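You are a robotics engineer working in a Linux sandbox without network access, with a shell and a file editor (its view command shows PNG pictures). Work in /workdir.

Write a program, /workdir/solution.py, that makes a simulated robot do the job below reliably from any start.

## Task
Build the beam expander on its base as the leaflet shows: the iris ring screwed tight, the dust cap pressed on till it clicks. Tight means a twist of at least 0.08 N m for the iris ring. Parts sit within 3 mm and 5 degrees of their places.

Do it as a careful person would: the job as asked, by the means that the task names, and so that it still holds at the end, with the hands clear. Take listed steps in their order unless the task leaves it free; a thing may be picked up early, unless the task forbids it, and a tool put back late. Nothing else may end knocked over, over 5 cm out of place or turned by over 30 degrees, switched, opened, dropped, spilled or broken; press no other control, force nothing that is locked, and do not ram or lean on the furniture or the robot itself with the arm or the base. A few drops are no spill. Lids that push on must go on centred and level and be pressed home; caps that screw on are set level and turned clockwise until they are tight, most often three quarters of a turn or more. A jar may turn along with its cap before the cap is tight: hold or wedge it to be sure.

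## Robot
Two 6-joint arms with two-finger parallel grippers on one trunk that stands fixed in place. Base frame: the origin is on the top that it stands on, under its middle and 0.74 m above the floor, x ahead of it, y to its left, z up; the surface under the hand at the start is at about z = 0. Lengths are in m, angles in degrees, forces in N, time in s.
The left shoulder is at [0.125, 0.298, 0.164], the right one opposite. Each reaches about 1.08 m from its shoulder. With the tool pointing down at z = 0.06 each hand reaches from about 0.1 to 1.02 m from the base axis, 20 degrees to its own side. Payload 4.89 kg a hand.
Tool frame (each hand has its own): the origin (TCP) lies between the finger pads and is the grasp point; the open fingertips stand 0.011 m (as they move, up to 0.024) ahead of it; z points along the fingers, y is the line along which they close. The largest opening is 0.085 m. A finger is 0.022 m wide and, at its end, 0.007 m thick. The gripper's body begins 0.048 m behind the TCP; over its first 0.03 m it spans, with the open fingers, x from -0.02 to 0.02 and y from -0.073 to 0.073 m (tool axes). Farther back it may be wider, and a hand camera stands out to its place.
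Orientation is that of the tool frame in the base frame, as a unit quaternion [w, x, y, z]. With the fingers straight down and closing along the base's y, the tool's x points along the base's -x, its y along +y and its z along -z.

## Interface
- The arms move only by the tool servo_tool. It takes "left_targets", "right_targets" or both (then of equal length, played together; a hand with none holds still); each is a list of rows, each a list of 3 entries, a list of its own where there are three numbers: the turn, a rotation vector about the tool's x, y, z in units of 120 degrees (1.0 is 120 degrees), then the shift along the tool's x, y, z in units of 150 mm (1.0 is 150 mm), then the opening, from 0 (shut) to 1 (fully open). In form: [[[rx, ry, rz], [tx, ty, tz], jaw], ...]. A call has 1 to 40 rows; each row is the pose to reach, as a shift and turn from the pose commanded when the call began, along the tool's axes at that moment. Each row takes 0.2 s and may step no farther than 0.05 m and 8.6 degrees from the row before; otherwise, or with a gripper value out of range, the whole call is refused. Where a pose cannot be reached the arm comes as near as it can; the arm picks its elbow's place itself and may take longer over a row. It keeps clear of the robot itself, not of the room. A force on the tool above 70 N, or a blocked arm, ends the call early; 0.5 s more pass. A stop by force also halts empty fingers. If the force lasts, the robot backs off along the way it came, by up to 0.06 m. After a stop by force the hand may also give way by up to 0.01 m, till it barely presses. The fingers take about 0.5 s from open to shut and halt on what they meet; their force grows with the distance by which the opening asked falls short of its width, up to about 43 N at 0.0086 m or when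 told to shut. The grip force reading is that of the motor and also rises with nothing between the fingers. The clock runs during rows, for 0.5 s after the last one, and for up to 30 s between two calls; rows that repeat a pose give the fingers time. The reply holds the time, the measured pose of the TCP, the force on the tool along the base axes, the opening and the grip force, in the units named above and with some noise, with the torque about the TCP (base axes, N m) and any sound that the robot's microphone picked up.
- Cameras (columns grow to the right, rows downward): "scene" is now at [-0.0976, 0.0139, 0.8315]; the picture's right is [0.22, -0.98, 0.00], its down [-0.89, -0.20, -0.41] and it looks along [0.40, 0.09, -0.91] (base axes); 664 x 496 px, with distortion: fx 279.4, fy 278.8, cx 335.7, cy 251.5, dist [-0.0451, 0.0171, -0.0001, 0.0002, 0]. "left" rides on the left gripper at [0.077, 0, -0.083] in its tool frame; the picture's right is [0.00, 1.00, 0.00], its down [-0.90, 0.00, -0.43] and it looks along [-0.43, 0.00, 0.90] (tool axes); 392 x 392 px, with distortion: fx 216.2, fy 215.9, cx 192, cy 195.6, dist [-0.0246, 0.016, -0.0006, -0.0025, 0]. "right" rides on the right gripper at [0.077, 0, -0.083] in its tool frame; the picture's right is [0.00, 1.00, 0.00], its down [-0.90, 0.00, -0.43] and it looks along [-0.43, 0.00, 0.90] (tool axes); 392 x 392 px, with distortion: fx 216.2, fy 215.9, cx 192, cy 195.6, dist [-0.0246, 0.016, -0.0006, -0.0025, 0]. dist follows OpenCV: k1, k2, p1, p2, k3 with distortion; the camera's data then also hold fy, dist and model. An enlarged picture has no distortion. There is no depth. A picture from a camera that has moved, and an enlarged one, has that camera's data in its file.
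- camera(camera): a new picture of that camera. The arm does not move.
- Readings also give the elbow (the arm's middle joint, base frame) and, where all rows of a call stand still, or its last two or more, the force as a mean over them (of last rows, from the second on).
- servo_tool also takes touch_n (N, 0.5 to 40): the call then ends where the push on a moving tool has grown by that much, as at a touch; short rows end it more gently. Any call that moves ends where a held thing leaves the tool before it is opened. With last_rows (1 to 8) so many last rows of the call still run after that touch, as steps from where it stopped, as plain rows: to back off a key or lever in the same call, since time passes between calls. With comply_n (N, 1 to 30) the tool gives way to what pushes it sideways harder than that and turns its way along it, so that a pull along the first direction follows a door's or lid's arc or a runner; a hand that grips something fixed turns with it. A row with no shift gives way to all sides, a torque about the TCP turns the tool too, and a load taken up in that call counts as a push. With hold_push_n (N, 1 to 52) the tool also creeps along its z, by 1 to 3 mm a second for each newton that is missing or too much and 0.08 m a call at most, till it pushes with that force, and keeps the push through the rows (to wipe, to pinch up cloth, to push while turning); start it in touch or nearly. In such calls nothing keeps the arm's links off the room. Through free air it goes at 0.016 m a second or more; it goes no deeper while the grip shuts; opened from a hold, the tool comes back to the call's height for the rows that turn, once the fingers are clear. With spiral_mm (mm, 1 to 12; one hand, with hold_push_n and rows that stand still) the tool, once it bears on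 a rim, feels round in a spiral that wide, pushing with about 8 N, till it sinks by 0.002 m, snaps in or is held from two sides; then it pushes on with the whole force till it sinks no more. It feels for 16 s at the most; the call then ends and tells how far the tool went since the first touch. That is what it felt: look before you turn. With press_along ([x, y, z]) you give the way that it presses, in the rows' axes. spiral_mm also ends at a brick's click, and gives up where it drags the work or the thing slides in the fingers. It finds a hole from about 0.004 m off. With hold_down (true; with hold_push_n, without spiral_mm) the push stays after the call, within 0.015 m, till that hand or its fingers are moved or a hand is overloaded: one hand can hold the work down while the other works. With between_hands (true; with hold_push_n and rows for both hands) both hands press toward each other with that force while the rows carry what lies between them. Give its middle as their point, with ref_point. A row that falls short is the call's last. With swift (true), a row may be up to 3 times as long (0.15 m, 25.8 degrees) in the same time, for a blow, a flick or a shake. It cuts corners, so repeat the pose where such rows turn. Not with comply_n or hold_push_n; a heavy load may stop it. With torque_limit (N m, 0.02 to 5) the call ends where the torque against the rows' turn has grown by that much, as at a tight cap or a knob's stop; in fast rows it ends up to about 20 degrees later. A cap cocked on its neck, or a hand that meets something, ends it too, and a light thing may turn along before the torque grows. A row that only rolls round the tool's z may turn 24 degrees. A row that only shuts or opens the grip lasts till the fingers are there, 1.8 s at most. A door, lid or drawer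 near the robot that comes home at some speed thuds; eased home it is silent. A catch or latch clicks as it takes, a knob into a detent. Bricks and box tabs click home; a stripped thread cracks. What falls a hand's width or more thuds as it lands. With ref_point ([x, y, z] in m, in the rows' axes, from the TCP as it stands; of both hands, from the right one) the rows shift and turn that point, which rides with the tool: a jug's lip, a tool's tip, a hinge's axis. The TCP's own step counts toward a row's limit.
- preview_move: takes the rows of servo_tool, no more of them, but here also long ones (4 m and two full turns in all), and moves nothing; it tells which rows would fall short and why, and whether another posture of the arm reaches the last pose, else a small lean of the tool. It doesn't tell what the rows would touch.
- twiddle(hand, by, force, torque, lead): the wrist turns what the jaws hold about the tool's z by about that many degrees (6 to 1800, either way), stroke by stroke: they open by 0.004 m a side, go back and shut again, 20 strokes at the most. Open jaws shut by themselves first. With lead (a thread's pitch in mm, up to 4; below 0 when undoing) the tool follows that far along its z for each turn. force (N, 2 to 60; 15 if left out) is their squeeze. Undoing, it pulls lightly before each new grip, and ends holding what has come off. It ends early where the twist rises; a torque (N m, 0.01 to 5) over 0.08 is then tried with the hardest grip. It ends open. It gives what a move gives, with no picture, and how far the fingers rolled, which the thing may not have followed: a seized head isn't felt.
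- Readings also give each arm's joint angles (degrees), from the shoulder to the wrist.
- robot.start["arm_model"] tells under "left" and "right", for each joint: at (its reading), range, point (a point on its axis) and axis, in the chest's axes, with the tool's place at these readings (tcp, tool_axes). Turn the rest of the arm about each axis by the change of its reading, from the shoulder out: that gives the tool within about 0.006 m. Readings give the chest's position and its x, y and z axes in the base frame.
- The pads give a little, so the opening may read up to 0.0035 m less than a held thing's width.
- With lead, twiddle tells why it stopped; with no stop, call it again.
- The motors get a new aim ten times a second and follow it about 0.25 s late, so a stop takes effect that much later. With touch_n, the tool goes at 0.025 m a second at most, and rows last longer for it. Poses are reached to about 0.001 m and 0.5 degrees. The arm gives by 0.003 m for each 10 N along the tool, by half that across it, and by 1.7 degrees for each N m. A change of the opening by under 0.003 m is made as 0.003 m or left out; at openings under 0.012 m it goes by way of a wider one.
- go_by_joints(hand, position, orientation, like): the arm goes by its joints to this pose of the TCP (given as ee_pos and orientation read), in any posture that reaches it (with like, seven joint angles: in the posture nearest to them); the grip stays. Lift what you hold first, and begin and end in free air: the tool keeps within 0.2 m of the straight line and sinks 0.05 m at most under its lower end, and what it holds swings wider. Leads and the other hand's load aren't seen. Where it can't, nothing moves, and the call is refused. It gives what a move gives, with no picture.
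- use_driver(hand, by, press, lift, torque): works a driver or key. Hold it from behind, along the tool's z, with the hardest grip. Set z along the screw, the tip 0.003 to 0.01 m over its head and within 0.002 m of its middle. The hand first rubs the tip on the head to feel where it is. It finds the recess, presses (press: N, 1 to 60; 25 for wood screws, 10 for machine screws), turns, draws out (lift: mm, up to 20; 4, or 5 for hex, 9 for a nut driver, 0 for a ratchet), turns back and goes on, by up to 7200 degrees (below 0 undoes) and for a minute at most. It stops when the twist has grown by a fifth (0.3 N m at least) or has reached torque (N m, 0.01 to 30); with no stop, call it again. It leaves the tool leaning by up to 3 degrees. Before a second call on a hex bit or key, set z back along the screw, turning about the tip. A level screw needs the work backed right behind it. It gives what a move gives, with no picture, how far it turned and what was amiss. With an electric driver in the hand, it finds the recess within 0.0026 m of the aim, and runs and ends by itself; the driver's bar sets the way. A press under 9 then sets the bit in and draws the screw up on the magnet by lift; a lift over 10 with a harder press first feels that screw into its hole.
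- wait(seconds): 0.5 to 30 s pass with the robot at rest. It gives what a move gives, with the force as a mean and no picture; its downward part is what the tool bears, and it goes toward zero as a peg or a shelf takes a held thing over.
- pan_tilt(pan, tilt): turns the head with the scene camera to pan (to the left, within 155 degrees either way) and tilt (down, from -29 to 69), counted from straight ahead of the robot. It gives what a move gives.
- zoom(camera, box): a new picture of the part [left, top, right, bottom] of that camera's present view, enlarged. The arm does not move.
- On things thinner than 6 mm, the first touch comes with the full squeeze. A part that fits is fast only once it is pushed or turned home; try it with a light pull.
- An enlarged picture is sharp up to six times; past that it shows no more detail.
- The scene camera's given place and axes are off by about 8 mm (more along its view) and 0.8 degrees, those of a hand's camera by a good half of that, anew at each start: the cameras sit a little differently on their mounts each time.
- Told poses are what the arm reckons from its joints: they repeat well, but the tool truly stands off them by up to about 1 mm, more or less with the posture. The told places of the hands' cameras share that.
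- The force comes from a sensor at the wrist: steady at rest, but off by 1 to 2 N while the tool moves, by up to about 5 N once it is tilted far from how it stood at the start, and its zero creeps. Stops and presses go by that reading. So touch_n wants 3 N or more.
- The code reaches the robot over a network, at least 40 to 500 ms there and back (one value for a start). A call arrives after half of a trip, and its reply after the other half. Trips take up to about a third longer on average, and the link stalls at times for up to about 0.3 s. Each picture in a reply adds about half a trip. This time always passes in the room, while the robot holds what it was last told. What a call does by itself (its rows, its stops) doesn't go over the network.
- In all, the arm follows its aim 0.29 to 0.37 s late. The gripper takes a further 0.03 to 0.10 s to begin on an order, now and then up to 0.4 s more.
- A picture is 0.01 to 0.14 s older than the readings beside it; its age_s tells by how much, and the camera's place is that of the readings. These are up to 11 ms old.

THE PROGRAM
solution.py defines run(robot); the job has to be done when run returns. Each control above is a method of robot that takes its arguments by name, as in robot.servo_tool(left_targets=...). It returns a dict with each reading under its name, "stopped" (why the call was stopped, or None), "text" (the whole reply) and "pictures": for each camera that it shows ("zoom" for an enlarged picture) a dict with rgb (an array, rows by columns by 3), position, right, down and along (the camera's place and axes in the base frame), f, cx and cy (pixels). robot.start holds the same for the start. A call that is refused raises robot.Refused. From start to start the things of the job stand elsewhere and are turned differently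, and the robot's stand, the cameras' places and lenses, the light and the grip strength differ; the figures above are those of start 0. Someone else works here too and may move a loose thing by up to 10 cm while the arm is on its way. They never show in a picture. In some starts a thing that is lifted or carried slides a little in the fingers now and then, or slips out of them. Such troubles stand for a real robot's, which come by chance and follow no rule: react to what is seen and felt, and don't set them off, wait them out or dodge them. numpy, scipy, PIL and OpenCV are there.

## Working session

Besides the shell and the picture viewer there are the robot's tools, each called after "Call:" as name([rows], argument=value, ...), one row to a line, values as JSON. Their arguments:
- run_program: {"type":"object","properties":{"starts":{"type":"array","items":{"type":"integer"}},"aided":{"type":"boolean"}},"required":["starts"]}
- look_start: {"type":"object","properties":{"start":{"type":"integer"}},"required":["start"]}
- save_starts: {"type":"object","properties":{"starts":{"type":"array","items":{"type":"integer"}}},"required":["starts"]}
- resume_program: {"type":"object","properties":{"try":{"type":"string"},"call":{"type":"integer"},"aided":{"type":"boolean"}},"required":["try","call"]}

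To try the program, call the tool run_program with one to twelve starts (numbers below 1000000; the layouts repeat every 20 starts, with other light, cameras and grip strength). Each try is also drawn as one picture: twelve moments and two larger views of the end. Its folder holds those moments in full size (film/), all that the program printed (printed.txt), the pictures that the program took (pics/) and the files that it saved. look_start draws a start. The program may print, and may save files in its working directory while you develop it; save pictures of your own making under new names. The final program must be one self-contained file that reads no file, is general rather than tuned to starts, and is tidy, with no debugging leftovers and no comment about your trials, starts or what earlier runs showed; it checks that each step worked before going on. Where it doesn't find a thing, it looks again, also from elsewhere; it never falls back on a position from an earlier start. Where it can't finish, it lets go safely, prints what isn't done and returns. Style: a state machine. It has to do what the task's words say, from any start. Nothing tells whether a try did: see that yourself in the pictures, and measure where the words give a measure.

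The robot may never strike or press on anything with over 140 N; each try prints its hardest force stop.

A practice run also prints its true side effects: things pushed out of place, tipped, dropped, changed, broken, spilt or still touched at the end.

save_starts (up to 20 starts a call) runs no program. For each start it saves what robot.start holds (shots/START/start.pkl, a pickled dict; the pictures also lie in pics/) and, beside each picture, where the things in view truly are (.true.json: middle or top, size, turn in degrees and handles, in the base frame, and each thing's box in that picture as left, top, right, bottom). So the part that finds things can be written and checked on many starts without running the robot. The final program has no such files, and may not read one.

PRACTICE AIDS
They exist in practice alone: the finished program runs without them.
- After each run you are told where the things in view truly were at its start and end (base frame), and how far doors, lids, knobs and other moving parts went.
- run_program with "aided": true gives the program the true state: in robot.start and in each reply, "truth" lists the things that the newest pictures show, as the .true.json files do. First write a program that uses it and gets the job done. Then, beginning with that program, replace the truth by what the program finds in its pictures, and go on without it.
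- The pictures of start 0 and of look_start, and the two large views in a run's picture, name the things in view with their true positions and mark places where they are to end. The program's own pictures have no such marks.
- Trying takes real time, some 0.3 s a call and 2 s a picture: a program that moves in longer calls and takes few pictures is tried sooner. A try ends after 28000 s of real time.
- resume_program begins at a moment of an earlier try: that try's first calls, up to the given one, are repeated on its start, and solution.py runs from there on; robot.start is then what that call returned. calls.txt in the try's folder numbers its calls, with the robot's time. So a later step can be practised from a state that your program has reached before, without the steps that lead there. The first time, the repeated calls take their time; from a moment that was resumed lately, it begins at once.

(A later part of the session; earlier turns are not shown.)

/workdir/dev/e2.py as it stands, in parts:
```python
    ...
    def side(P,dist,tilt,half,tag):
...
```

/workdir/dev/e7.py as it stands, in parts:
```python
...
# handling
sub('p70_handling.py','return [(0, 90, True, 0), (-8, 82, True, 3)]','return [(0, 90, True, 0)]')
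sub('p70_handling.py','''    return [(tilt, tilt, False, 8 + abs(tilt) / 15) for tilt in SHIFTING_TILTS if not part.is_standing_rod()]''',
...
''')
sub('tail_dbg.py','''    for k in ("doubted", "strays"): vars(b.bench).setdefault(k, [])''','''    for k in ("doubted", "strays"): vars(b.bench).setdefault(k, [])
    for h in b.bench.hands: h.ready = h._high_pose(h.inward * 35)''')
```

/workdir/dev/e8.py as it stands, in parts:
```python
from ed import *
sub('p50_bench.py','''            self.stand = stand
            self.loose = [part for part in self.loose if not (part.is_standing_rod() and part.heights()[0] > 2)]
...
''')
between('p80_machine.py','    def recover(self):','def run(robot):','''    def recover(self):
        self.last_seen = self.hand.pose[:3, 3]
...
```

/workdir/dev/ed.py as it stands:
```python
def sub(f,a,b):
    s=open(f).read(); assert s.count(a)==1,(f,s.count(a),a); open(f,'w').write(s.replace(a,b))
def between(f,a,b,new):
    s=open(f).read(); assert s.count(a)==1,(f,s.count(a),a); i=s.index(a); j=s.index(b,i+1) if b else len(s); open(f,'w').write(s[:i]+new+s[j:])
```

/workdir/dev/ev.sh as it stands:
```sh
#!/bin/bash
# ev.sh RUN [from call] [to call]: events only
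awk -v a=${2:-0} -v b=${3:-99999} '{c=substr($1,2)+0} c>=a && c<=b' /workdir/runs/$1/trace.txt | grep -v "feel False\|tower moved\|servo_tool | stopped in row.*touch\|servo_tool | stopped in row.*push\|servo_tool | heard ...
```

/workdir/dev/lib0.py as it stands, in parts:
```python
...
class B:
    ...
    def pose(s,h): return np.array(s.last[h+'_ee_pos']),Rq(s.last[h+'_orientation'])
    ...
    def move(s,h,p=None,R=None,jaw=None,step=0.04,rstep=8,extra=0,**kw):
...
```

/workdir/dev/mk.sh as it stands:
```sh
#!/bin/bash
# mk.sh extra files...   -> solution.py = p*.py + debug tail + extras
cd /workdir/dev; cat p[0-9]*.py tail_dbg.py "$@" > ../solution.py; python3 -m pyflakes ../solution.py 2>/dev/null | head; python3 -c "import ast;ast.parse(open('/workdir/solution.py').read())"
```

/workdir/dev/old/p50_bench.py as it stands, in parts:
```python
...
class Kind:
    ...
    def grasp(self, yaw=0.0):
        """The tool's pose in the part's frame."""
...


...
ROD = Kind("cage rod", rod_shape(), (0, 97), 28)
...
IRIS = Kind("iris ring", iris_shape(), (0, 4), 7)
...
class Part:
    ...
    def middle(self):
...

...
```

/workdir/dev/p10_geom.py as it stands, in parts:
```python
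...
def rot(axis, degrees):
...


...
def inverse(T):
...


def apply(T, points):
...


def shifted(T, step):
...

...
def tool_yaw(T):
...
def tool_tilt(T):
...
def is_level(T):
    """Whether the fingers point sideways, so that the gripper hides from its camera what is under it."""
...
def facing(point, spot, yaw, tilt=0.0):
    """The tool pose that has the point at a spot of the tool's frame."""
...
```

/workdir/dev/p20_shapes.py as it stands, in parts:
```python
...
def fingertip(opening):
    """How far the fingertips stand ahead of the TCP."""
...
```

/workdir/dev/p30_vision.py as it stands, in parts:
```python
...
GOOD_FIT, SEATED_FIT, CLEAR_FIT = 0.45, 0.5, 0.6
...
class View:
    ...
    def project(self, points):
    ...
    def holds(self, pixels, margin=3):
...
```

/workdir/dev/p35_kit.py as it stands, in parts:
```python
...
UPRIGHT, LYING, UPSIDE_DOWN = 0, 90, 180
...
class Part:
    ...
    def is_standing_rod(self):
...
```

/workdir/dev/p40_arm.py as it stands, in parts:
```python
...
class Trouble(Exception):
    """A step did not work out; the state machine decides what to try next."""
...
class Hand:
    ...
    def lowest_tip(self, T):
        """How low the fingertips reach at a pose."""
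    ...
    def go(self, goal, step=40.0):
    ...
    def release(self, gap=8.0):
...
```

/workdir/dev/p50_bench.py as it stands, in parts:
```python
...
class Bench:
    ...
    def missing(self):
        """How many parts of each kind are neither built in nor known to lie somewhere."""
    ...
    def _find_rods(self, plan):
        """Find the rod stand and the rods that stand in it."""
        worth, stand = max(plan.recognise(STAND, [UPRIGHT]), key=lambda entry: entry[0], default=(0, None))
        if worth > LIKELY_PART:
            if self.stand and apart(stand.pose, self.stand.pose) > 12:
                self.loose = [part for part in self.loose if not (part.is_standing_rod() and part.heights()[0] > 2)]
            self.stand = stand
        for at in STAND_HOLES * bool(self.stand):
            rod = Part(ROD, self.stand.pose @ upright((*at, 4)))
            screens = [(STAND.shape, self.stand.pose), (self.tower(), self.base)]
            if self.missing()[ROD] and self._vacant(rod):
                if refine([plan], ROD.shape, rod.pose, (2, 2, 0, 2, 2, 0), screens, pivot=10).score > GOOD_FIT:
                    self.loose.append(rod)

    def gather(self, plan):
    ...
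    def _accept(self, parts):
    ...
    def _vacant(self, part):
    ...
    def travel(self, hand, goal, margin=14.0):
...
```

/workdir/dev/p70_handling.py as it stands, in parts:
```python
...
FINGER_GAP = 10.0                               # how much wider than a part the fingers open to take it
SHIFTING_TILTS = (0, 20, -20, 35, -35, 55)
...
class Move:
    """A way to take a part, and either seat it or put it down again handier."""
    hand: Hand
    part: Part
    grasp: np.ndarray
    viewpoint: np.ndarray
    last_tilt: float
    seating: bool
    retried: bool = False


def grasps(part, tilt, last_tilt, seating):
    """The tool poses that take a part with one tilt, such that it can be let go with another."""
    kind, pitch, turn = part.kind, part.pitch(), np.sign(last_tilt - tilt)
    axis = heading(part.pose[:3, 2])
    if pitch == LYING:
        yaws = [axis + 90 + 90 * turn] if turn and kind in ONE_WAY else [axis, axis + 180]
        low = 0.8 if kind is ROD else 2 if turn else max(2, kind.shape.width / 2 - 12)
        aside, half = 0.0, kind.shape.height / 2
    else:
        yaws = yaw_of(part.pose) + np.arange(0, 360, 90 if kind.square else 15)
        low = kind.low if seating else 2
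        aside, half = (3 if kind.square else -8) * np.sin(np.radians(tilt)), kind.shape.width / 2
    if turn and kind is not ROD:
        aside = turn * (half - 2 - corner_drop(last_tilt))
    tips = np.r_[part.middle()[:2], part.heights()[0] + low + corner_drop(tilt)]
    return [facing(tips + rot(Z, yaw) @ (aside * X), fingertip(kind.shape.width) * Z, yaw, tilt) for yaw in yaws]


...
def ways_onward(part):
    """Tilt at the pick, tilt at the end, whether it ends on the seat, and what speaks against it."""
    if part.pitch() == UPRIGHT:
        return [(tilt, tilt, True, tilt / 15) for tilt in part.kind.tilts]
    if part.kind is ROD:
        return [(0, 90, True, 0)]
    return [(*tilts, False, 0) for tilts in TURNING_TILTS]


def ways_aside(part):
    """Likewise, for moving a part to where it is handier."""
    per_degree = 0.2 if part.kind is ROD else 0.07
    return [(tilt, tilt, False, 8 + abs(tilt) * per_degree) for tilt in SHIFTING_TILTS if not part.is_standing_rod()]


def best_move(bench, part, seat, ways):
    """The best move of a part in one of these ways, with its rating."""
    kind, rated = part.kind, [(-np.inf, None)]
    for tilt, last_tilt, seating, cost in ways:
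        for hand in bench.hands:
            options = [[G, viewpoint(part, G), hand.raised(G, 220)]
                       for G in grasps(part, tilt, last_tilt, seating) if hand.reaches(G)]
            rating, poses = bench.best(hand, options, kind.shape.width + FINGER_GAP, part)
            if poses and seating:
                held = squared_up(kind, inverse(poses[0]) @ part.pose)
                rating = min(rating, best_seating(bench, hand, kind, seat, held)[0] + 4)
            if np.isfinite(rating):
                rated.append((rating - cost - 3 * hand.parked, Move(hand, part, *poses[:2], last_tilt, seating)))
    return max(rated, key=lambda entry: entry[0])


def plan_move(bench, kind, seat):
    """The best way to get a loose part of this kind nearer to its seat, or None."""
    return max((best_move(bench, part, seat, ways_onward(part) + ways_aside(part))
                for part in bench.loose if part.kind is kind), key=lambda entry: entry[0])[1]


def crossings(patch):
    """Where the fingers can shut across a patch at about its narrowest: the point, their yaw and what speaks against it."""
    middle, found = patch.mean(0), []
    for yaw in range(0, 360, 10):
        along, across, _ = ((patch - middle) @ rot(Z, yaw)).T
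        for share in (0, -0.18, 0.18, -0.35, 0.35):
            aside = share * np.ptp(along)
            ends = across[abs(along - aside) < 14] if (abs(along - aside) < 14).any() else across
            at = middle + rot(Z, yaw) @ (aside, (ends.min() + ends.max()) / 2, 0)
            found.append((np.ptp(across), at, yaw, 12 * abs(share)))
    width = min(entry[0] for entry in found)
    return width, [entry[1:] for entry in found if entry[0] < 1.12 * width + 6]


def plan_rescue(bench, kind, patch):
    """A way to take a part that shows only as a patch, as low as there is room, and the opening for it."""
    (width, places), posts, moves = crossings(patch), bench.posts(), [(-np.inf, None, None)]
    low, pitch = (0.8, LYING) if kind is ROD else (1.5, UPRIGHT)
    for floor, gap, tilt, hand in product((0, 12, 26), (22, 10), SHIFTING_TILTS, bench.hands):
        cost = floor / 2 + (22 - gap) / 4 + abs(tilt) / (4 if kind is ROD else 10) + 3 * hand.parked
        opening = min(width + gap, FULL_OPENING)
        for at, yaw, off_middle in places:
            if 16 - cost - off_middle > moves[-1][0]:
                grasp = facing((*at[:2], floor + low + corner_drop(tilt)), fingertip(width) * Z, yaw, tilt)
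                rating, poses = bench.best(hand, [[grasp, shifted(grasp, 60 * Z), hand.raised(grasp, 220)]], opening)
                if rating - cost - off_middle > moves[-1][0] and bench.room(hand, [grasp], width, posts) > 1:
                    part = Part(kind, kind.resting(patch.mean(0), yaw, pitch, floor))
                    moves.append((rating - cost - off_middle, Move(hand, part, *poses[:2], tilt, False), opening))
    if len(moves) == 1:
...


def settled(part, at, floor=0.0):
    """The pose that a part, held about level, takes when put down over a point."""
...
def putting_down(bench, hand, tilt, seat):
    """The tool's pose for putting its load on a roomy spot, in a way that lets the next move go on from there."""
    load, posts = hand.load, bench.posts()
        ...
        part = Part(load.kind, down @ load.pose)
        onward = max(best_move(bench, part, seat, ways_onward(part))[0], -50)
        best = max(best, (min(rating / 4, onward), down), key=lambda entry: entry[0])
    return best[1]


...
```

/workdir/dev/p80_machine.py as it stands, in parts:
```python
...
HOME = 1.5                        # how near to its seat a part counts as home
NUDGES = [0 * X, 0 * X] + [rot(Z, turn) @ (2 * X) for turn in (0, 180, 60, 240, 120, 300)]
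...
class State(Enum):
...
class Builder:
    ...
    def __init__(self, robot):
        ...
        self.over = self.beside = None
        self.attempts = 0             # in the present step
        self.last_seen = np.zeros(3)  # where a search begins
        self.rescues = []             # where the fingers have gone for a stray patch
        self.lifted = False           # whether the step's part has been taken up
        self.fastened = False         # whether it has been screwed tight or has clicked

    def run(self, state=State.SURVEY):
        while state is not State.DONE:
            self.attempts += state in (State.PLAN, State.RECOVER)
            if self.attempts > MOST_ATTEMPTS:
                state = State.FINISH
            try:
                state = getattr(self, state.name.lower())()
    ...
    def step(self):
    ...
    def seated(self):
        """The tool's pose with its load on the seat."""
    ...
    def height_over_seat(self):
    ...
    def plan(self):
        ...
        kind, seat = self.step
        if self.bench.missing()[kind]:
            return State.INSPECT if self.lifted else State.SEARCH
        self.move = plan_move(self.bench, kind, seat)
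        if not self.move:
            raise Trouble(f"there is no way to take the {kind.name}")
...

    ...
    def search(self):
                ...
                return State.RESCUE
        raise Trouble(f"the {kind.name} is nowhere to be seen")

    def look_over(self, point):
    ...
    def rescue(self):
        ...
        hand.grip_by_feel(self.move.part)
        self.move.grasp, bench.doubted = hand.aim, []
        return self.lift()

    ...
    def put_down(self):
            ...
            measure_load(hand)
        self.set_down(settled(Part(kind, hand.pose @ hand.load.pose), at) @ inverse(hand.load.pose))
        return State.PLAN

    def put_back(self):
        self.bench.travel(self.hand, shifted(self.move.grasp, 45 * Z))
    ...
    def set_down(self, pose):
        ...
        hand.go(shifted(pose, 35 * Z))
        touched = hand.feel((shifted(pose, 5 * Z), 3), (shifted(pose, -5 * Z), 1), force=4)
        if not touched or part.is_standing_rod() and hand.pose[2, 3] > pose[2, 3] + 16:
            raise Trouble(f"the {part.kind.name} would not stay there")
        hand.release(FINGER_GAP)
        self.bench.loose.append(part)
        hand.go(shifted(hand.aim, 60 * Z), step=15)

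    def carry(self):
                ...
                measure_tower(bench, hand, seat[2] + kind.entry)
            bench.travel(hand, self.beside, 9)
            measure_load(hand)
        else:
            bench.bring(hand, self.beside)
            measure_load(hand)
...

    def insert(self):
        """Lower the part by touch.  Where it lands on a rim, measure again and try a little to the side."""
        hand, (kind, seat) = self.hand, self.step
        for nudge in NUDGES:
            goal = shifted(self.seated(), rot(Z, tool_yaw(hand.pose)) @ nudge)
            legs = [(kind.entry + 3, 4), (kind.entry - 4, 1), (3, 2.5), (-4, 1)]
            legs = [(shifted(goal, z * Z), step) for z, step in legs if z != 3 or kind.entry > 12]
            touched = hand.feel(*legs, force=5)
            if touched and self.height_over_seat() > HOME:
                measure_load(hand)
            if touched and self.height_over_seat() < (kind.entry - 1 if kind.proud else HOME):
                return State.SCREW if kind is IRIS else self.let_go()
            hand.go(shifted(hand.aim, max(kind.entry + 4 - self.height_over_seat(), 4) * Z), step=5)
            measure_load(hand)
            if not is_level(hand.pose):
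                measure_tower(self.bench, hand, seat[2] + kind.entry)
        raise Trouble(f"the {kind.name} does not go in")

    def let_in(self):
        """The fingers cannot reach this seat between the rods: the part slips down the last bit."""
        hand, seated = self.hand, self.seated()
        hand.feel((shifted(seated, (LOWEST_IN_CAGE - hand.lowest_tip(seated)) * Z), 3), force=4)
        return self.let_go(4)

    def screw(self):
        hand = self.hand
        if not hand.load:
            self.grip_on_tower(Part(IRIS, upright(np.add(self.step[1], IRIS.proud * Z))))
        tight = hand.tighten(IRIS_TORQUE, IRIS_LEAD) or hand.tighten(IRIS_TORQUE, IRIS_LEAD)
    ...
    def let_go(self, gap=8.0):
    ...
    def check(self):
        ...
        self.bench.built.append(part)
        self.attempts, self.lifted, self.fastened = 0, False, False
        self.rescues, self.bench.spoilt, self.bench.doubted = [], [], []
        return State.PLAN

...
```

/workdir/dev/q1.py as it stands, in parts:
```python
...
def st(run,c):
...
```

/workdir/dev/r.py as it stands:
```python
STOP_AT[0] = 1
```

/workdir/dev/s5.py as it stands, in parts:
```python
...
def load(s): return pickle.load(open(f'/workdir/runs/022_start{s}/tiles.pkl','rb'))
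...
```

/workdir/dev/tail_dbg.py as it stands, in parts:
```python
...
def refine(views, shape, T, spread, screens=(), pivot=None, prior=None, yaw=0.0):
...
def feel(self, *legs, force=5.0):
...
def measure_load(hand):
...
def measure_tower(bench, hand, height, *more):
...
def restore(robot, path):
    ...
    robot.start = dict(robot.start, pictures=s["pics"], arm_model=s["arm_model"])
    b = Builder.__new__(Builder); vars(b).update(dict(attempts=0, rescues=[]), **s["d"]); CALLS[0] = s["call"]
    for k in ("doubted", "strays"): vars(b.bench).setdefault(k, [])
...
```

```bash
cd /workdir/dev; mkdir -p old/v41; cp p[0-9]*.py old/v41/; python3 - <<'E'
from ed import *
sub('p50_bench.py','''            if self.missing()[ROD] and self._vacant(rod):
                if refine([plan], ROD.shape, rod.pose, (2, 2, 0, 2, 2, 0), screens, pivot=10).score > GOOD_FIT:
                    self.loose.append(rod)
''','''            if self.missing()[ROD] and plan.holds(plan.project(apply(rod.pose, ROD.shape.height * Z))):
                if refine([plan], ROD.shape, rod.pose, (2, 2, 0, 2, 2, 0), screens, pivot=10).score > GOOD_FIT:
                    self._accept([rod])
''')
sub('p70_handling.py','''        return [(0, 90, True, 0)]
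''','''        return [(tilt, tilt + 90, True, -0.7 * tilt) for tilt in (0, -8, -15)]
''')
between('p70_handling.py','def ways_aside(part):','def best_move','''def ways_aside(part, cost):
    """Likewise, for moving a part to where it is handier."""
    per_degree = 0.2 if part.kind is ROD else 0.07
    return [(tilt, tilt, False, cost + abs(tilt) * per_degree) for tilt in SHIFTING_TILTS if not part.is_standing_rod()]


''')
between('p70_handling.py','def plan_move(bench','def crossings','''def plan_move(bench, kind, seat, put_downs):
    """The best way to get a loose part of this kind nearer to its seat, or None.  Each detour counts against the next."""
    return max((best_move(bench, part, seat, ways_onward(part) + ways_aside(part, 8 * (1 + put_downs)))
                for part in bench.loose if part.kind is kind), key=lambda entry: entry[0])[1]


''')
sub('p70_handling.py','''    retried: bool = False
''','''    rough: bool = False           # whether the part's pose is only guessed
    retried: bool = False
''')
sub('p70_handling.py','Move(hand, part, *poses[:2], tilt, False), opening))','Move(hand, part, *poses[:2], tilt, False, True), opening))')
f='p80_machine.py'
sub(f,'''        self.attempts = 0             # in the present step
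        self.last_seen = np.zeros(3)  # where a search begins
        self.rescues = []             # where the fingers have gone for a stray patch
        self.lifted = False           # whether the step's part has been taken up
        self.fastened = False         # whether it has been screwed tight or has clicked
''','''        self.last_seen = np.zeros(3)  # where a search begins
        self.begin_step()

    def begin_step(self):
        self.attempts = self.put_downs = 0
        self.rescues = []             # where the fingers have gone for a stray patch
        self.searched = False         # whether the whole table has been looked over in vain
        self.lifted = False           # whether the step's part has been taken up
        self.fastened = False         # whether it has been screwed tight or has clicked
        self.bench.spoilt, self.bench.doubted = [], []
''')
sub(f,'''        self.attempts, self.lifted, self.fastened = 0, False, False
        self.rescues, self.bench.spoilt, self.bench.doubted = [], [], []
''','''        self.begin_step()
''')
sub(f,'''        if self.bench.missing()[kind]:
            return State.INSPECT if self.lifted else State.SEARCH
        self.move = plan_move(self.bench, kind, seat)
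''','''        at_hand = any(part.kind is kind for part in self.bench.loose)
        if self.bench.missing()[kind] and not (at_hand and self.searched):
            return State.INSPECT if self.lifted else State.SEARCH
        self.move = plan_move(self.bench, kind, seat, self.put_downs)
''')
sub(f,'''        raise Trouble(f"the {kind.name} is nowhere to be seen")
''','''        self.searched, self.rescues, bench.doubted = True, [], []
        raise Trouble(f"the {kind.name} is nowhere to be seen")
''')
sub(f,'''        self.set_down(settled(Part(kind, hand.pose @ hand.load.pose), at) @ inverse(hand.load.pose))
        return State.PLAN
''','''        self.set_down(settled(Part(kind, hand.pose @ hand.load.pose), at) @ inverse(hand.load.pose))
        self.put_downs += 1
        return State.SEARCH if self.move.rough else State.PLAN
''')
sub(f,'''        touched = hand.feel((shifted(pose, 5 * Z), 3), (shifted(pose, -5 * Z), 1), force=4)
        if not touched or part.is_standing_rod() and hand.pose[2, 3] > pose[2, 3] + 16:
            raise Trouble(f"the {part.kind.name} would not stay there")
        hand.release(FINGER_GAP)
        self.bench.loose.append(part)
''','''        depth = 5 + (hand.lowest_tip(pose) if self.move.rough else 0)
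        touched = hand.feel((shifted(pose, 5 * Z), 3), (shifted(pose, -depth * Z), 1), force=4)
        if not touched or part.is_standing_rod() and hand.pose[2, 3] > pose[2, 3] + 16:
            raise Trouble(f"the {part.kind.name} would not stay there")
        hand.release(FINGER_GAP)
        self.last_seen = part.middle()
        if not self.move.rough:
            self.bench.loose.append(part)
''')
sub(f,'''            bench.travel(hand, self.beside, 9)
            measure_load(hand)
''','''            bench.travel(hand, self.beside, 9)
            with suppress(Unseen):
                measure_load(hand)
''')
between(f,'    def insert(self):','    def let_in','''    def insert(self):
        """Lower the part by touch.  Where it lands on a rim, measure again and try a little to the side."""
        hand, (kind, seat) = self.hand, self.step
        for nudge in NUDGES:
            goal = shifted(self.seated(), rot(Z, tool_yaw(hand.pose)) @ nudge)
            legs = [(kind.entry + 3, 4), (kind.entry - 4, 1), (3, 2.5), (-4, 1)]
            legs = [(shifted(goal, z * Z), step) for z, step in legs if z != 3 or kind.entry > 12]
            if hand.feel(*legs, force=5) and self.work_home():
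                return State.SCREW if kind is IRIS else self.let_go()
            hand.go(shifted(hand.aim, max(kind.entry + 4 - self.height_over_seat(), 4) * Z), step=5)
            if not is_level(hand.pose):
                measure_load(hand)
                measure_tower(self.bench, hand, seat[2] + kind.entry)
        raise Trouble(f"the {kind.name} does not go in")

    def work_home(self):
        """After a touch, push on a part that only rubs in what guides it.  Returns True if it can be let go."""
        hand, kind = self.hand, self.step[0]
        if self.height_over_seat() > HOME and not is_level(hand.pose):
            measure_load(hand)
        if kind.proud:
            return self.height_over_seat() < kind.entry - 1
        for _ in range(2):
            if HOME < self.height_over_seat() < kind.entry - HOME:
                hand.feel((shifted(hand.aim, -(self.height_over_seat() + 4) * Z), 1), force=7)
        return self.height_over_seat() < (kind.entry / 2 if kind is ROD else HOME)

''')
sub('tail_dbg.py','dict(attempts=0, rescues=[])','dict(attempts=0, rescues=[], put_downs=0, searched=False)')
E
grep -n "plan_move" plan_test.py; sed -i 's/plan_move(\([^,]*\),\([^,]*\),\([^)]*\))/plan_move(\1,\2,\3,0)/' plan_test.py; grep -n "plan_move" plan_test.py; dev=..; cd ..; dev/ev.sh 040_start52 90 700 | grep -v "seated 0" | head -120
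```

```text
42:            m=plan_move(b,kind,seat)
42:            m=plan_move(b,kind,seat,0)
[104] move left [385.06 30.62 66.5 ] pitch 0 yaw -80 tilt 0 0 seat cpu 4.1
[113] INJECT pick part at [386.05 28.61 48.7 ]
[113] TROUBLE Dropped('the cage rod was let fall') at [386.1 29.1 170.3]
[132] truth [[396, 130, 67, 0], [393, 97, 67, 0], [389, 63, 67, 0], [387, 29, 67, 1]]
[132] loose.. missing [] strays []
[132] move right [394.6 132.16 66.5 ] pitch 0 yaw 69 tilt 0 0 seat cpu 4.2
[150] foot moved [-0.4 -0.01 0. ]
[157] move right [391.34 98.31 66.5 ] pitch 0 yaw 69 tilt 0 0 seat cpu 3.2
[167] INJECT carry part at [295.04 105.39 44.73]
[167] TROUBLE Dropped('the cage rod was let fall') at [294.8 106. 165.7]
[186] truth [[181, 122, 89, 0], [267, 120, 10, 83], [390, 63, 67, 0], [386, 29, 67, 0]]
[186] loose.. missing ['cage rod'] strays [('cage', 285, 119, 1195)]
[186] INSPECT 3 cage rod right
[190] SEARCH 3 cage rod left
[192] loose.. missing ['cage rod'] strays [('cage', 275, 119, 1778)]
[192] RESCUE 3 cage rod left
[194] move left [384.77 30.61 66.5 ] pitch 0 yaw -81 tilt 0 0 seat cpu 3.1
[210] foot moved [-0. 0. -0.]
[218] move left [388.54 64.4 66.5 ] pitch 0 yaw -81 tilt 0 0 seat cpu 2.2
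[227] INJECT pick part at [389.53 62.89 48.67]
[227] TROUBLE Dropped('the cage rod was let fall') at [389.2 62.8 169.8]
[246] truth [[181, 122, 89, 0], [267, 120, 10, 83], [390, 63, 67, 0], [157, 140, 89, 0]]
[246] loose.. missing ['cage rod'] strays [('cage', 286, 119, 1183)]
[246] INSPECT 4 cage rod left
[250] SEARCH 4 cage rod left
[252] loose.. missing ['cage rod'] strays [('cage', 275, 119, 1750)]
[252] RESCUE 4 cage rod left
[254] move left [388.25 64.44 66.5 ] pitch 0 yaw -97 tilt 0 0 seat cpu 2.2
[270] foot moved [ 0.1 -0.01 -0. ]
[278] move left [393.61 96.2 66.5 ] pitch 0 yaw -22 tilt 15 15 seat cpu 1.1
[284] SEARCH 5 cage rod left
[286] loose.. missing [] strays []
[286] move left [294.65 118.19 3. ] pitch 90 yaw -186 tilt 0 90 seat cpu 0.2
[288] SEARCH 5 cage rod left
[290] loose.. missing ['cage rod'] strays [('cage', 276, 119, 1740)]
[290] RESCUE 5 cage rod left
[292] move left [397.62 129.95 66.5 ] pitch 0 yaw -22 tilt 15 15 seat cpu 1.0
[294] SEARCH 5 cage rod left
[296] loose.. missing ['cage rod'] strays [('cage', 303, 116, 834)]
[296] RESCUE 5 cage rod left
[310] rescued left [313.19 114.26 24.09] yaw -10 tilt 0 w 5.7
[310] PUT_DOWN 5 cage rod left
[314] TROUBLE Trouble('the cage rod would not stay there') at [398.1 253.6 26.1]
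[316] PUT_DOWN 5 cage rod left
[320] TROUBLE Trouble('the cage rod would not stay there') at [398.9 239.6 26. ]
[322] PUT_BACK 5 cage rod left
[344] truth [[181, 122, 89, 0], [268, 123, 10, 83], [139, 117, 89, 0], [157, 140, 89, 0]]
[344] loose.. missing ['cage rod'] strays [('cage', 287, 119, 1195)]
[344] INSPECT 5 cage rod left
[348] SEARCH 5 cage rod left
[350] loose.. missing ['cage rod'] strays [('cage', 273, 122, 1857)]
[350] RESCUE 5 cage rod left
[365] rescued left [281.16 119.49 26.4 ] yaw -20 tilt 20 w 5.7
[365] PUT_DOWN 5 cage rod left
[371] move left [360. 240. 3.] pitch 90 yaw 21 tilt 0 90 seat cpu 0.2
[377] SEARCH 5 cage rod left
[379] loose.. missing [] strays []
[379] move left [393.66 96.45 66.5 ] pitch 0 yaw -52 tilt 15 15 seat cpu 1.2
[381] SEARCH 5 cage rod left
[385] loose.. missing [] strays []
[385] move left [389.47 62.55 66.5 ] pitch 0 yaw -52 tilt 15 15 seat cpu 1.2
[391] SEARCH 5 cage rod left
[403] loose.. missing ['cage rod'] strays [('cage', 389, 344, 918)]
[403] RESCUE 5 cage rod left
[417] rescued left [390.93 345.15 24.25] yaw 10 tilt 0 w 5.7
[417] PUT_DOWN 5 cage rod left
[423] move left [360. 240. 3.] pitch 90 yaw 0 tilt 0 90 seat cpu 0.2
[425] SEARCH 5 cage rod left
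[427] loose.. missing [] strays []
[427] move left [328.33 239.95 3. ] pitch 90 yaw 0 tilt 0 90 seat cpu 0.2
[446] INSPECT 5 cage rod left
```

```bash
cd /workdir/dev; python3 - <<'E'
from ed import *
sub('p80_machine.py','''        self.move.grasp, bench.doubted = hand.aim, []
''','''        self.move.grasp, bench.doubted, bench.strays = hand.aim, [], []
''')
E
printf 'INJ.update(steps=range(2, 6), rod=0.5)\nSTOP_AT[0] = 6\n' > r.py; ./mk.sh inj.py r.py; python3 plan_test.py 3 2>&1 | tail -20 | cut -c1-200
```

```text
3 gree:r0/21/16 shor:r0/52/16 cage:r0/18L/16 cage:r0/19L/15 cage:r0/18L/16 cage:r15/75/9 red :r43/23L/16 gold:r0/24/16 long:r0/27L/16 blue:l0/77L/16 purp:l0/72L/16 shor:l0/17L/16 silv:l0/25/16 iris:l0
```

Call:
run_program(starts=[48,50,55,57])

```text
start 48: the program ran to its end; ended at 644 s after 327 calls; force stops 0; side effects: none; picture: runs/043_start48/film.png
truly, at the start (base frame, m): fibre port base middle [0.305, 0.08, 0.027], turned -90.0 degrees; cage rod middle [0.377, 0.346, 0.067], turned -61.0 degrees; cage rod middle [0.393, 0.316, 0.067], turned -61.0 degrees; cage rod middle [0.409, 0.286, 0.067], turned -61.0 degrees; cage rod middle [0.426, 0.256, 0.067], turned -61.0 degrees; green lens cell middle [0.229, -0.019, 0.007], turned -114.0 degrees; short lens tube middle [0.173, 0.237, 0.008], turned 173.0 degrees; red cage plate middle [0.378, 0.451, 0.006], turned -113.0 degrees; gold waveplate cell middle [0.321, -0.067, 0.007], turned -157.0 degrees; long lens tube middle [0.415, 0.062, 0.015], turned -141.0 degrees; blue cage plate middle [0.398, -0.048, 0.006], turned -156.0 degrees; purple lens cell middle [0.285, 0.174, 0.007], turned -155.0 degrees; short lens tube middle [0.255, -0.164, 0.008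], turned -110.0 degrees; silver end plate middle [0.302, 0.272, 0.01], turned 151.0 degrees; iris ring middle [0.316, -0.237, 0.011], turned 66.0 degrees; dust cap middle [0.152, 0.051, 0.007], turned -130.0 degrees
truly, at the end (base frame, m): fibre port base middle [0.305, 0.08, 0.027], turned -90.0 degrees; cage rod middle [0.29, 0.095, 0.089], turned 135.0 degrees; cage rod middle [0.32, 0.095, 0.089], turned -7.0 degrees; cage rod middle [0.32, 0.065, 0.089], turned -45.0 degrees; cage rod middle [0.29, 0.065, 0.089], turned -170.0 degrees; green lens cell middle [0.305, 0.08, 0.056], turned -115.0 degrees; short lens tube middle [0.173, 0.237, 0.008], turned 173.0 degrees; red cage plate middle [0.378, 0.451, 0.006], turned -113.0 degrees; gold waveplate cell middle [0.321, -0.067, 0.007], turned -157.0 degrees; long lens tube middle [0.415, 0.062, 0.015], turned -141.0 degrees; blue cage plate middle [0.398, -0.048, 0.006], turned -156.0 degrees; purple lens cell middle [0.285, 0.174, 0.007], turned -155.0 degrees; short lens tube middle [0.305, 0.08, 0.062], turned -95.0 degrees; silver end plate middle [0.302, 0.272, 0.01], turned 151.0 degrees; iris ring middle [0.316, -0.237, 0.011], turned 66.0 degrees; dust cap middle [0.152, 0.051, 0.007], turned -130.0 degrees
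the cage rod was let fall
the cage rod was let fall
the cage rod was let fall
calls 327 looks 73 MB 442 cpu 100

start 50: the program ran to its end; ended at 617 s after 416 calls; force stops 0; side effects: none; picture: runs/043_start50/film.png
truly, at the start (base frame, m): fibre port base middle [0.242, 0.084, 0.027], turned -176.0 degrees; cage rod middle [0.403, 0.193, 0.067], turned -115.0 degrees; cage rod middle [0.388, 0.162, 0.067], turned -115.0 degrees; cage rod middle [0.374, 0.131, 0.067], turned -115.0 degrees; cage rod middle [0.359, 0.1, 0.067], turned -115.0 degrees; green lens cell middle [0.386, -0.253, 0.007], turned -140.0 degrees; short lens tube middle [0.364, 0.012, 0.008], turned -102.0 degrees; red cage plate middle [0.124, -0.074, 0.006], turned 81.0 degrees; gold waveplate cell middle [0.312, -0.242, 0.007], turned -105.0 degrees; long lens tube middle [0.306, -0.126, 0.015], turned -177.0 degrees; blue cage plate middle [0.332, -0.434, 0.006], turned 163.0 degrees; purple lens cell middle [0.374, -0.152, 0.007], turned 14.0 degrees; short lens tube middle [0.135, -0.151, 0.008], turned -54.0 degrees; silver end plate middle [0.214, 0.207, 0.01], turned -116.0 degrees; iris ring middle [0.344, -0.323, 0.011], turned 50.0 degrees; dust cap middle [0.256, -0.157, 0.007], turned -103.0 degrees
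truly, at the end (base frame, m): fibre port base middle [0.242, 0.084, 0.027], turned -176.0 degrees; cage rod middle [0.255, 0.1, 0.089], turned 169.0 degrees; cage rod middle [0.228, 0.068, 0.089], turned -116.0 degrees; cage rod middle [0.257, 0.07, 0.089], turned -161.0 degrees; cage rod middle [0.198, 0.175, 0.003], turned 79.0 degrees; green lens cell middle [0.242, 0.084, 0.056], turned -91.0 degrees; short lens tube middle [0.364, 0.012, 0.008], turned -102.0 degrees; red cage plate middle [0.124, -0.074, 0.006], turned 81.0 degrees; gold waveplate cell middle [0.312, -0.242, 0.007], turned -105.0 degrees; long lens tube middle [0.306, -0.126, 0.015], turned -177.0 degrees; blue cage plate middle [0.332, -0.434, 0.006], turned 163.0 degrees; purple lens cell middle [0.374, -0.152, 0.007], turned 14.0 degrees; short lens tube middle [0.242, 0.084, 0.062], turned -51.0 degrees; silver end plate middle [0.214, 0.207, 0.01], turned -116.0 degrees; iris ring middle [0.344, -0.323, 0.011], turned 50.0 degrees; dust cap middle [0.256, -0.157, 0.007], turned -103.0 degrees
the cage rod was let fall
there is no way to take the cage rod
there is no way to take the cage rod
there is no way to take the cage rod
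there is no way to take the cage rod
there is no way to take the cage rod
there is no way to take the cage rod
there is no way to take the cage rod
there is no way to take the cage rod
there is no way to take the cage rod
there is no way to take the cage rod
there is no way to take the cage rod
there is no way to take the cage rod
there is no way to take the cage rod
there is no way to take the cage rod
there is no way to take the cage rod
not done: cage rod
not done: red cage plate
not done: gold waveplate cell
not done: long lens tube
not done: blue cage plate
not done: purple lens cell
not done: short lens tube
not done: silver end plate
not done: iris ring
not done: dust cap
calls 416 looks 56 MB 443 cpu 267

start 55: the program ran to its end; ended at 635 s after 286 calls; force stops 0; side effects: none; picture: runs/043_start55/film.png
truly, at the start (base frame, m): fibre port base middle [0.127, -0.108, 0.027], turned -54.0 degrees; cage rod middle [0.455, 0.153, 0.067], turned -87.0 degrees; cage rod middle [0.457, 0.119, 0.067], turned -87.0 degrees; cage rod middle [0.459, 0.085, 0.067], turned -87.0 degrees; cage rod middle [0.46, 0.051, 0.067], turned -87.0 degrees; green lens cell middle [0.378, -0.284, 0.007], turned 31.0 degrees; short lens tube middle [0.363, -0.098, 0.008], turned 58.0 degrees; red cage plate middle [0.435, 0.287, 0.006], turned -156.0 degrees; gold waveplate cell middle [0.472, -0.345, 0.007], turned 145.0 degrees; long lens tube middle [0.303, -0.474, 0.015], turned 65.0 degrees; blue cage plate middle [0.44, -0.071, 0.006], turned -168.0 degrees; purple lens cell middle [0.417, -0.409, 0.007], turned 33.0 degrees; short lens tube middle [0.308, 0.207, 0.008], turned -162.0 degrees; silver end plate middle [0.327, 0.063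, 0.01], turned 64.0 degrees; iris ring middle [0.411, -0.517, 0.011], turned 118.0 degrees; dust cap middle [0.335, -0.186, 0.007], turned 80.0 degrees
truly, at the end (base frame, m): fibre port base middle [0.127, -0.108, 0.027], turned -54.0 degrees; cage rod middle [0.148, -0.111, 0.089], turned -139.0 degrees; cage rod middle [0.13, -0.087, 0.089], turned -38.0 degrees; cage rod middle [0.124, -0.129, 0.089], turned -173.0 degrees; cage rod middle [0.106, -0.105, 0.089], turned 157.0 degrees; green lens cell middle [0.127, -0.109, 0.056], turned 82.0 degrees; short lens tube middle [0.126, -0.108, 0.062], turned 80.0 degrees; red cage plate middle [0.435, 0.287, 0.006], turned -156.0 degrees; blue cage plate middle [0.44, -0.071, 0.006], turned -168.0 degrees; short lens tube middle [0.308, 0.207, 0.008], turned -162.0 degrees; silver end plate middle [0.327, 0.063, 0.01], turned 64.0 degrees; dust cap middle [0.335, -0.186, 0.007], turned 80.0 degrees
the cage rod was let fall
the cage rod was let fall
calls 286 looks 68 MB 440 cpu 104

start 57: the program ran to its end; ended at 407 s after 208 calls; force stops 0; side effects: none; picture: runs/043_start57/film.png
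truly, at the start (base frame, m): fibre port base middle [0.415, 0.072, 0.027], turned 171.0 degrees; cage rod middle [0.403, 0.307, 0.067], turned -79.0 degrees; cage rod middle [0.409, 0.273, 0.067], turned -79.0 degrees; cage rod middle [0.415, 0.24, 0.067], turned -79.0 degrees; cage rod middle [0.421, 0.206, 0.067], turned -79.0 degrees; green lens cell middle [0.474, -0.026, 0.007], turned 43.0 degrees; short lens tube middle [0.314, 0.122, 0.008], turned -85.0 degrees; red cage plate middle [0.3, 0.305, 0.006], turned -148.0 degrees; gold waveplate cell middle [0.308, -0.262, 0.007], turned -10.0 degrees; long lens tube middle [0.421, -0.041, 0.015], turned -9.0 degrees; blue cage plate middle [0.289, -0.04, 0.006], turned -125.0 degrees; purple lens cell middle [0.119, -0.18, 0.007], turned 20.0 degrees; short lens tube middle [0.183, -0.021, 0.008], turned -128.0 degrees; silver end plate middle [0.228, 0.362, 0.01], turned 41.0 degrees; iris ring middle [0.297, -0.197, 0.011], turned 179.0 degrees; dust cap middle [0.446, -0.119, 0.007], turned -46.0 degrees
truly, at the end (base frame, m): fibre port base middle [0.415, 0.072, 0.027], turned 171.0 degrees; cage rod middle [0.402, 0.089, 0.089], turned -38.0 degrees; cage rod middle [0.432, 0.085, 0.089], turned 66.0 degrees; cage rod middle [0.428, 0.055, 0.089], turned 157.0 degrees; cage rod middle [0.398, 0.059, 0.089], turned -158.0 degrees; green lens cell middle [0.415, 0.072, 0.056], turned -101.0 degrees; short lens tube middle [0.314, 0.122, 0.008], turned -85.0 degrees; red cage plate middle [0.3, 0.305, 0.006], turned -148.0 degrees; gold waveplate cell middle [0.308, -0.262, 0.007], turned -10.0 degrees; long lens tube middle [0.421, -0.041, 0.015], turned -9.0 degrees; blue cage plate middle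 [0.289, -0.04, 0.006], turned -125.0 degrees; purple lens cell middle [0.119, -0.18, 0.007], turned 20.0 degrees; short lens tube middle [0.415, 0.072, 0.062], turned -152.0 degrees; silver end plate middle [0.228, 0.362, 0.01], turned 41.0 degrees; iris ring middle [0.297, -0.197, 0.011], turned 179.0 degrees; dust cap middle [0.446, -0.119, 0.007], turned -46.0 degrees
calls 208 looks 65 MB 293 cpu 42
```

```bash
cd /workdir; dev/ev.sh 043_start50 100 260 | grep -v "seated 0" | head -30; dev/ev.sh 043_start48 100 400 | head -60;  dev/ev.sh 043_start55 100 400 | head -50; ls runs/043_start50/state*.pkl | tail -22 | xargs -n1 basename | tr '\n' ' '
```

```text
[100] move right [389.43 161.79 66.5 ] pitch 0 yaw 49 tilt 0 0 seat cpu 5.6
[116] foot moved [-0.3 -0. 0. ]
[123] move right [374.78 131.11 66.5 ] pitch 0 yaw 49 tilt 0 0 seat cpu 4.3
[139] foot moved [-0.6 -0.01 -0. ]
[147] move right [360.12 100.43 66.5 ] pitch 0 yaw 49 tilt 0 0 seat cpu 2.7
[157] INJECT carry part at [254.06 124.67 172.81]
[157] TROUBLE Dropped('the cage rod was let fall') at [253.7 124.9 294.3]
[176] truth []
[176] loose.. missing [] strays []
[176] move left [403.95 192.57 66.5 ] pitch 0 yaw -10 tilt 0 0 seat cpu 1.5
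[194] foot moved [ 0.1 -0.01 0. ]
[202] TROUBLE Trouble('there is no way to take the cage rod') at [257.5 75.5 294.6]
[220] loose.. missing [] strays []
[220] TROUBLE Trouble('there is no way to take the cage rod') at [-382.6 729.5 432.7]
[234] loose.. missing [] strays []
[234] TROUBLE Trouble('there is no way to take the cage rod') at [-382.6 729.5 432.7]
[248] loose.. missing [] strays []
[248] TROUBLE Trouble('there is no way to take the cage rod') at [-382.6 729.5 432.7]
[102] seated 0.67 {'tower': 0.72, 'SHORT_TUBE': 0.68}
[102] move right [431.26 260.59 66.5 ] pitch 0 yaw -62 tilt 15 15 seat cpu 4.0
[113] INJECT carry part at [337.53 82.66 90.01]
[113] TROUBLE Dropped('the cage rod was let fall') at [340.7 85.7 213.6]
[135] truth []
[135] loose.. missing [] strays []
[135] move left [414.96 290.84 66.5 ] pitch 0 yaw -47 tilt 0 0 seat cpu 3.4
[153] foot moved [ 0.2 -0.01 0. ]
[160] seated 0.85 {'ROD': 0.85}
[160] move left [398.81 320.76 66.5 ] pitch 0 yaw -47 tilt 0 0 seat cpu 2.2
[170] INJECT carry part at [348.39 196.74 165.02]
[170] TROUBLE Dropped('the cage rod was let fall') at [347.7 196.9 286.3]
[192] truth []
[192] loose.. missing ['cage rod'] strays []
[192] INSPECT 3 cage rod left
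[196] seated 0.08 {'ROD': 0.11}
[196] SEARCH 3 cage rod left
[198] loose.. missing [] strays []
[198] move left [347.63 197.16 62.5 ] pitch 0 yaw -15 tilt 0 0 seat cpu 2.4
[214] foot moved [-0.1 0. 0. ]
[222] seated 0.96 {'ROD': 0.96}
[222] move left [382.45 351.13 66.5 ] pitch 0 yaw 13 tilt 0 0 seat cpu 1.2
[232] INJECT carry part at [336.64 200.62 164.91]
[232] TROUBLE Dropped('the cage rod was let fall') at [337.6 201.1 286.1]
[254] truth []
[254] loose.. missing ['cage rod'] strays [('cage', 297, 137, 1738)]
[254] INSPECT 4 cage rod left
[258] seated 0.0 {'ROD': 0.09}
[258] SEARCH 4 cage rod left
[260] loose.. missing ['cage rod'] strays [('cage', 337, 141, 735)]
[260] RESCUE 4 cage rod left
[269] rescued left [354.31 145.18 24.25] yaw 10 tilt 0 w 5.6
[269] PUT_DOWN 4 cage rod left
[275] SEARCH 4 cage rod left
[277] loose.. missing [] strays []
[277] move left [191.03 -41.59 3. ] pitch 90 yaw -60 tilt 0 90 seat cpu 0.6
[296] INSPECT 4 cage rod left
[298] seated 0.84 {'ROD': 0.85}
[300] seated 0.88 {'ROD': 0.88}
[302] seated 0.88 {'ROD': 0.88}
[302] move left [367.53 -1.45 3. ] pitch 90 yaw -114 tilt 0 90 seat cpu 0.4
[321] INSPECT 5 cage rod left
[323] seated 0.83 {'ROD': 0.83}
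[325] seated 0.88 {'ROD': 0.89}
[327] seated 0.86 {'ROD': 0.89}
[102] seated 0.78 {'tower': 0.82, 'SHORT_TUBE': 0.78}
[102] move right [453.37 153.71 66.5 ] pitch 0 yaw 77 tilt 0 0 seat cpu 4.2
[112] INJECT carry part at [218.39 -36.32 91.36]
[112] TROUBLE Dropped('the cage rod was let fall') at [218.4 -36.3 211.2]
[134] truth []
[134] loose.. missing [] strays []
[134] move right [222.82 -32.68 62.5 ] pitch 0 yaw 45 tilt 0 0 seat cpu 4.2
[152] foot moved [ 0.3 -0. -0. ]
[159] seated 0.74 {'ROD': 0.74}
[159] move right [454.87 119.75 66.5 ] pitch 0 yaw 77 tilt 0 0 seat cpu 3.1
[175] foot moved [ 0.1 -0. 0. ]
[183] seated 0.9 {'ROD': 0.92}
[183] move right [456.28 85.78 66.5 ] pitch 0 yaw 77 tilt 0 0 seat cpu 2.0
[193] INJECT carry part at [259.52 -30.74 45.37]
[193] TROUBLE Dropped('the cage rod was let fall') at [259.2 -30.3 167.5]
[215] truth []
[215] loose.. missing [] strays []
[215] move left [457.69 51.81 66.5 ] pitch 0 yaw -28 tilt 0 0 seat cpu 1.4
[233] foot moved [ 0.1 -0. -0. ]
[241] seated 0.93 {'ROD': 0.96}
[241] move left [271.28 -17.92 3. ] pitch 90 yaw 26 tilt 0 0 RELAY cpu 0.3
[251] PUT_DOWN 5 cage rod left
[257] move right [ 390. -270. 3.] pitch 90 yaw 40 tilt 0 90 seat cpu 0.3
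[280] INSPECT 5 cage rod right
[282] seated 0.82 {'ROD': 0.85}
[284] seated 0.92 {'ROD': 0.95}
[286] seated 0.94 {'ROD': 0.95}
state234.pkl state248.pkl state262.pkl state276.pkl state290.pkl state304.pkl state318.pkl state332.pkl state346.pkl state360.pkl state374.pkl state388.pkl state402.pkl state416.pkl state64.pkl state72.pkl state77.pkl state80.pkl state82.pkl state90.pkl state95.pkl state98.pkl 
```

View /workdir/runs/043_start50/film.png

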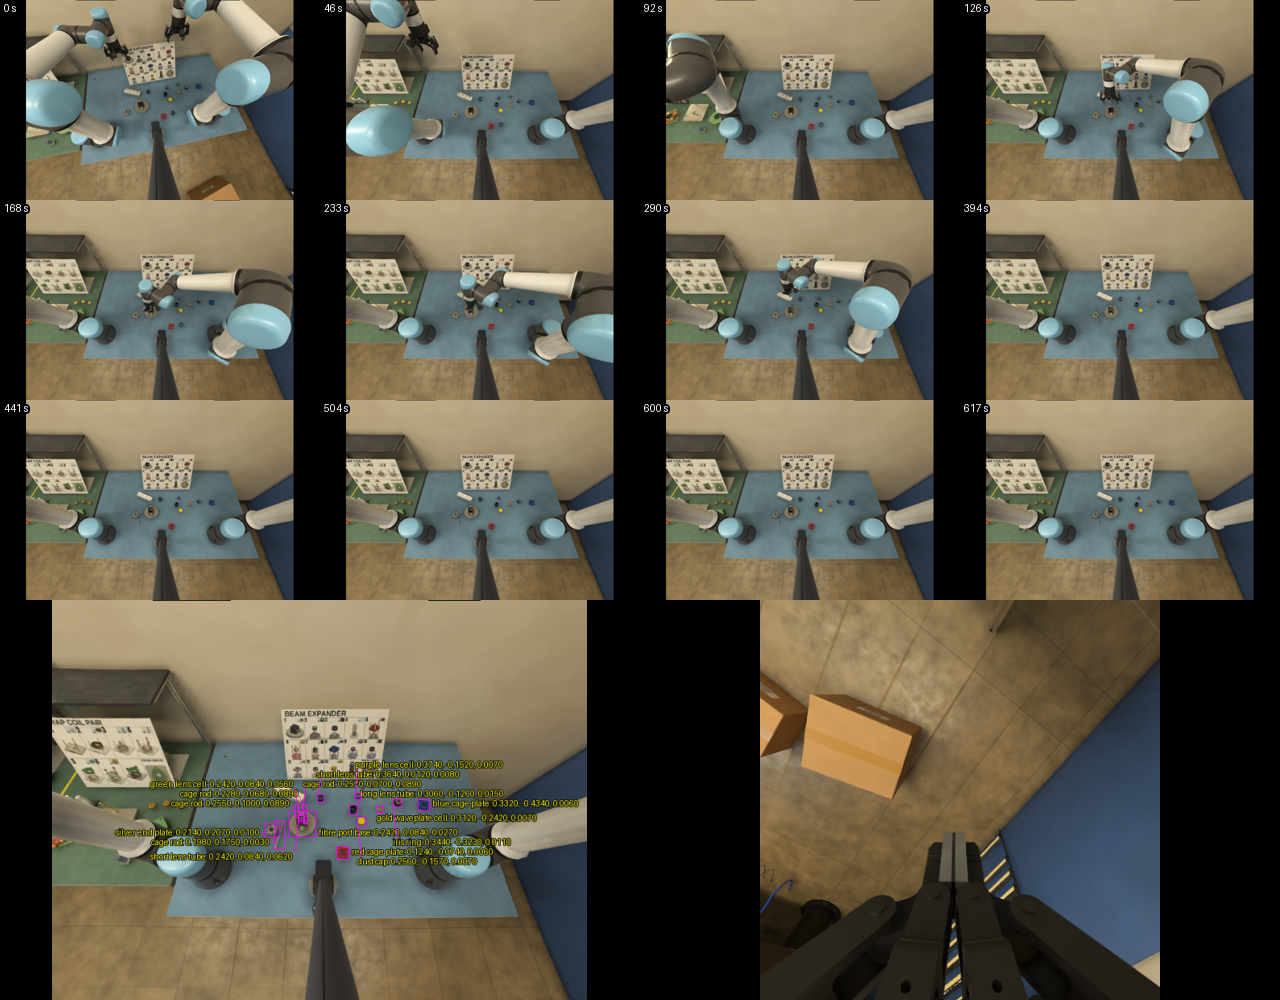

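```bash
cd /workdir/dev; python3 - <<'E'
from ed import *
f='p70_handling.py'
sub(f,'''    return [facing(tips + rot(Z, yaw) @ (aside * X), fingertip(kind.shape.width) * Z, yaw, tilt) for yaw in yaws]
''','''    asides = (0, 22, -22, 42, -42) if kind is ROD and pitch == LYING and not seating else (aside,)
    return [facing(tips + rot(Z, yaw) @ (aside * X), fingertip(kind.shape.width) * Z, yaw, tilt)
            for aside in asides for yaw in yaws]
''')
between(f,'def plan_move(bench','def crossings','''def plan_move(bench, kind, seat, put_downs):
    """The best way to get a loose part of this kind nearer to its seat, or else to make room round it; or None."""
    parts, detour = [part for part in bench.loose if part.kind is kind], 8 * (1 + put_downs)
    rated = [best_move(bench, part, seat, ways_onward(part) + ways_aside(part, detour)) for part in parts]
    if not any(move for _, move in rated):
        for part, other in product(parts, bench.loose):
            distance = np.linalg.norm(other.middle() - part.middle())
            if distance < 90:
                rated.append(best_move(bench, other, seat, ways_aside(other, distance)))
    return max(rated, key=lambda entry: entry[0])[1]


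''')
sub(f,'''        onward = max(best_move(bench, part, seat, ways_onward(part))[0], -50)
''','''        onward = 8 if seat is None else max(best_move(bench, part, seat, ways_onward(part))[0], -50)
''')
sub(f,'''in a way that lets the next move go on from there."""''','''from which it can go on to its seat, if that is given."""''')
f='p80_machine.py'
sub(f,'''        hand, kind = self.hand, self.step[0]
        pose = putting_down(self.bench, hand, self.move.last_tilt, self.step[1])
''','''        hand, kind = self.hand, self.hand.load.kind
        pose = putting_down(self.bench, hand, self.move.last_tilt, self.step[1] if kind is self.step[0] else None)
''')
E
cat > q8.py <<'E'
from q1 import *
import time
run,c=sys.argv[1],int(sys.argv[2]); b=st(run,c); B=b.bench; kind,seat=b.step
t=time.time(); m=plan_move(B,kind,seat,0); print(time.time()-t)
print(m and (m.hand.side,m.part.kind.name,m.part.middle(),m.grasp[:3,3],tool_yaw(m.grasp),tool_tilt(m.grasp),m.seating))
E
python3 q8.py 043_start50 202;  python3 q8.py 043_start55 241
```

```text
0.40241503715515137
('right', 'cage rod', array([199.9 , 174.23,   3.  ]), array([158.71, 182.4 ,  25.25]), np.float64(-11.225199689931827), np.float64(0.0), False)
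0.6304080486297607
('left', 'cage rod', array([271.28, -17.92,   3.  ]), array([291.03,  -8.22,  25.25]), np.float64(26.161460563329186), np.float64(0.0), False)
```

```bash
cd /workdir/dev; printf 'RESUME="/workdir/runs/043_start50/state202.pkl"\nSTOP_AT[0] = 6\ndef prepare(b, state): return State.PLAN\n' > r.py; ./mk.sh r.py
```

```text
(no output)
```

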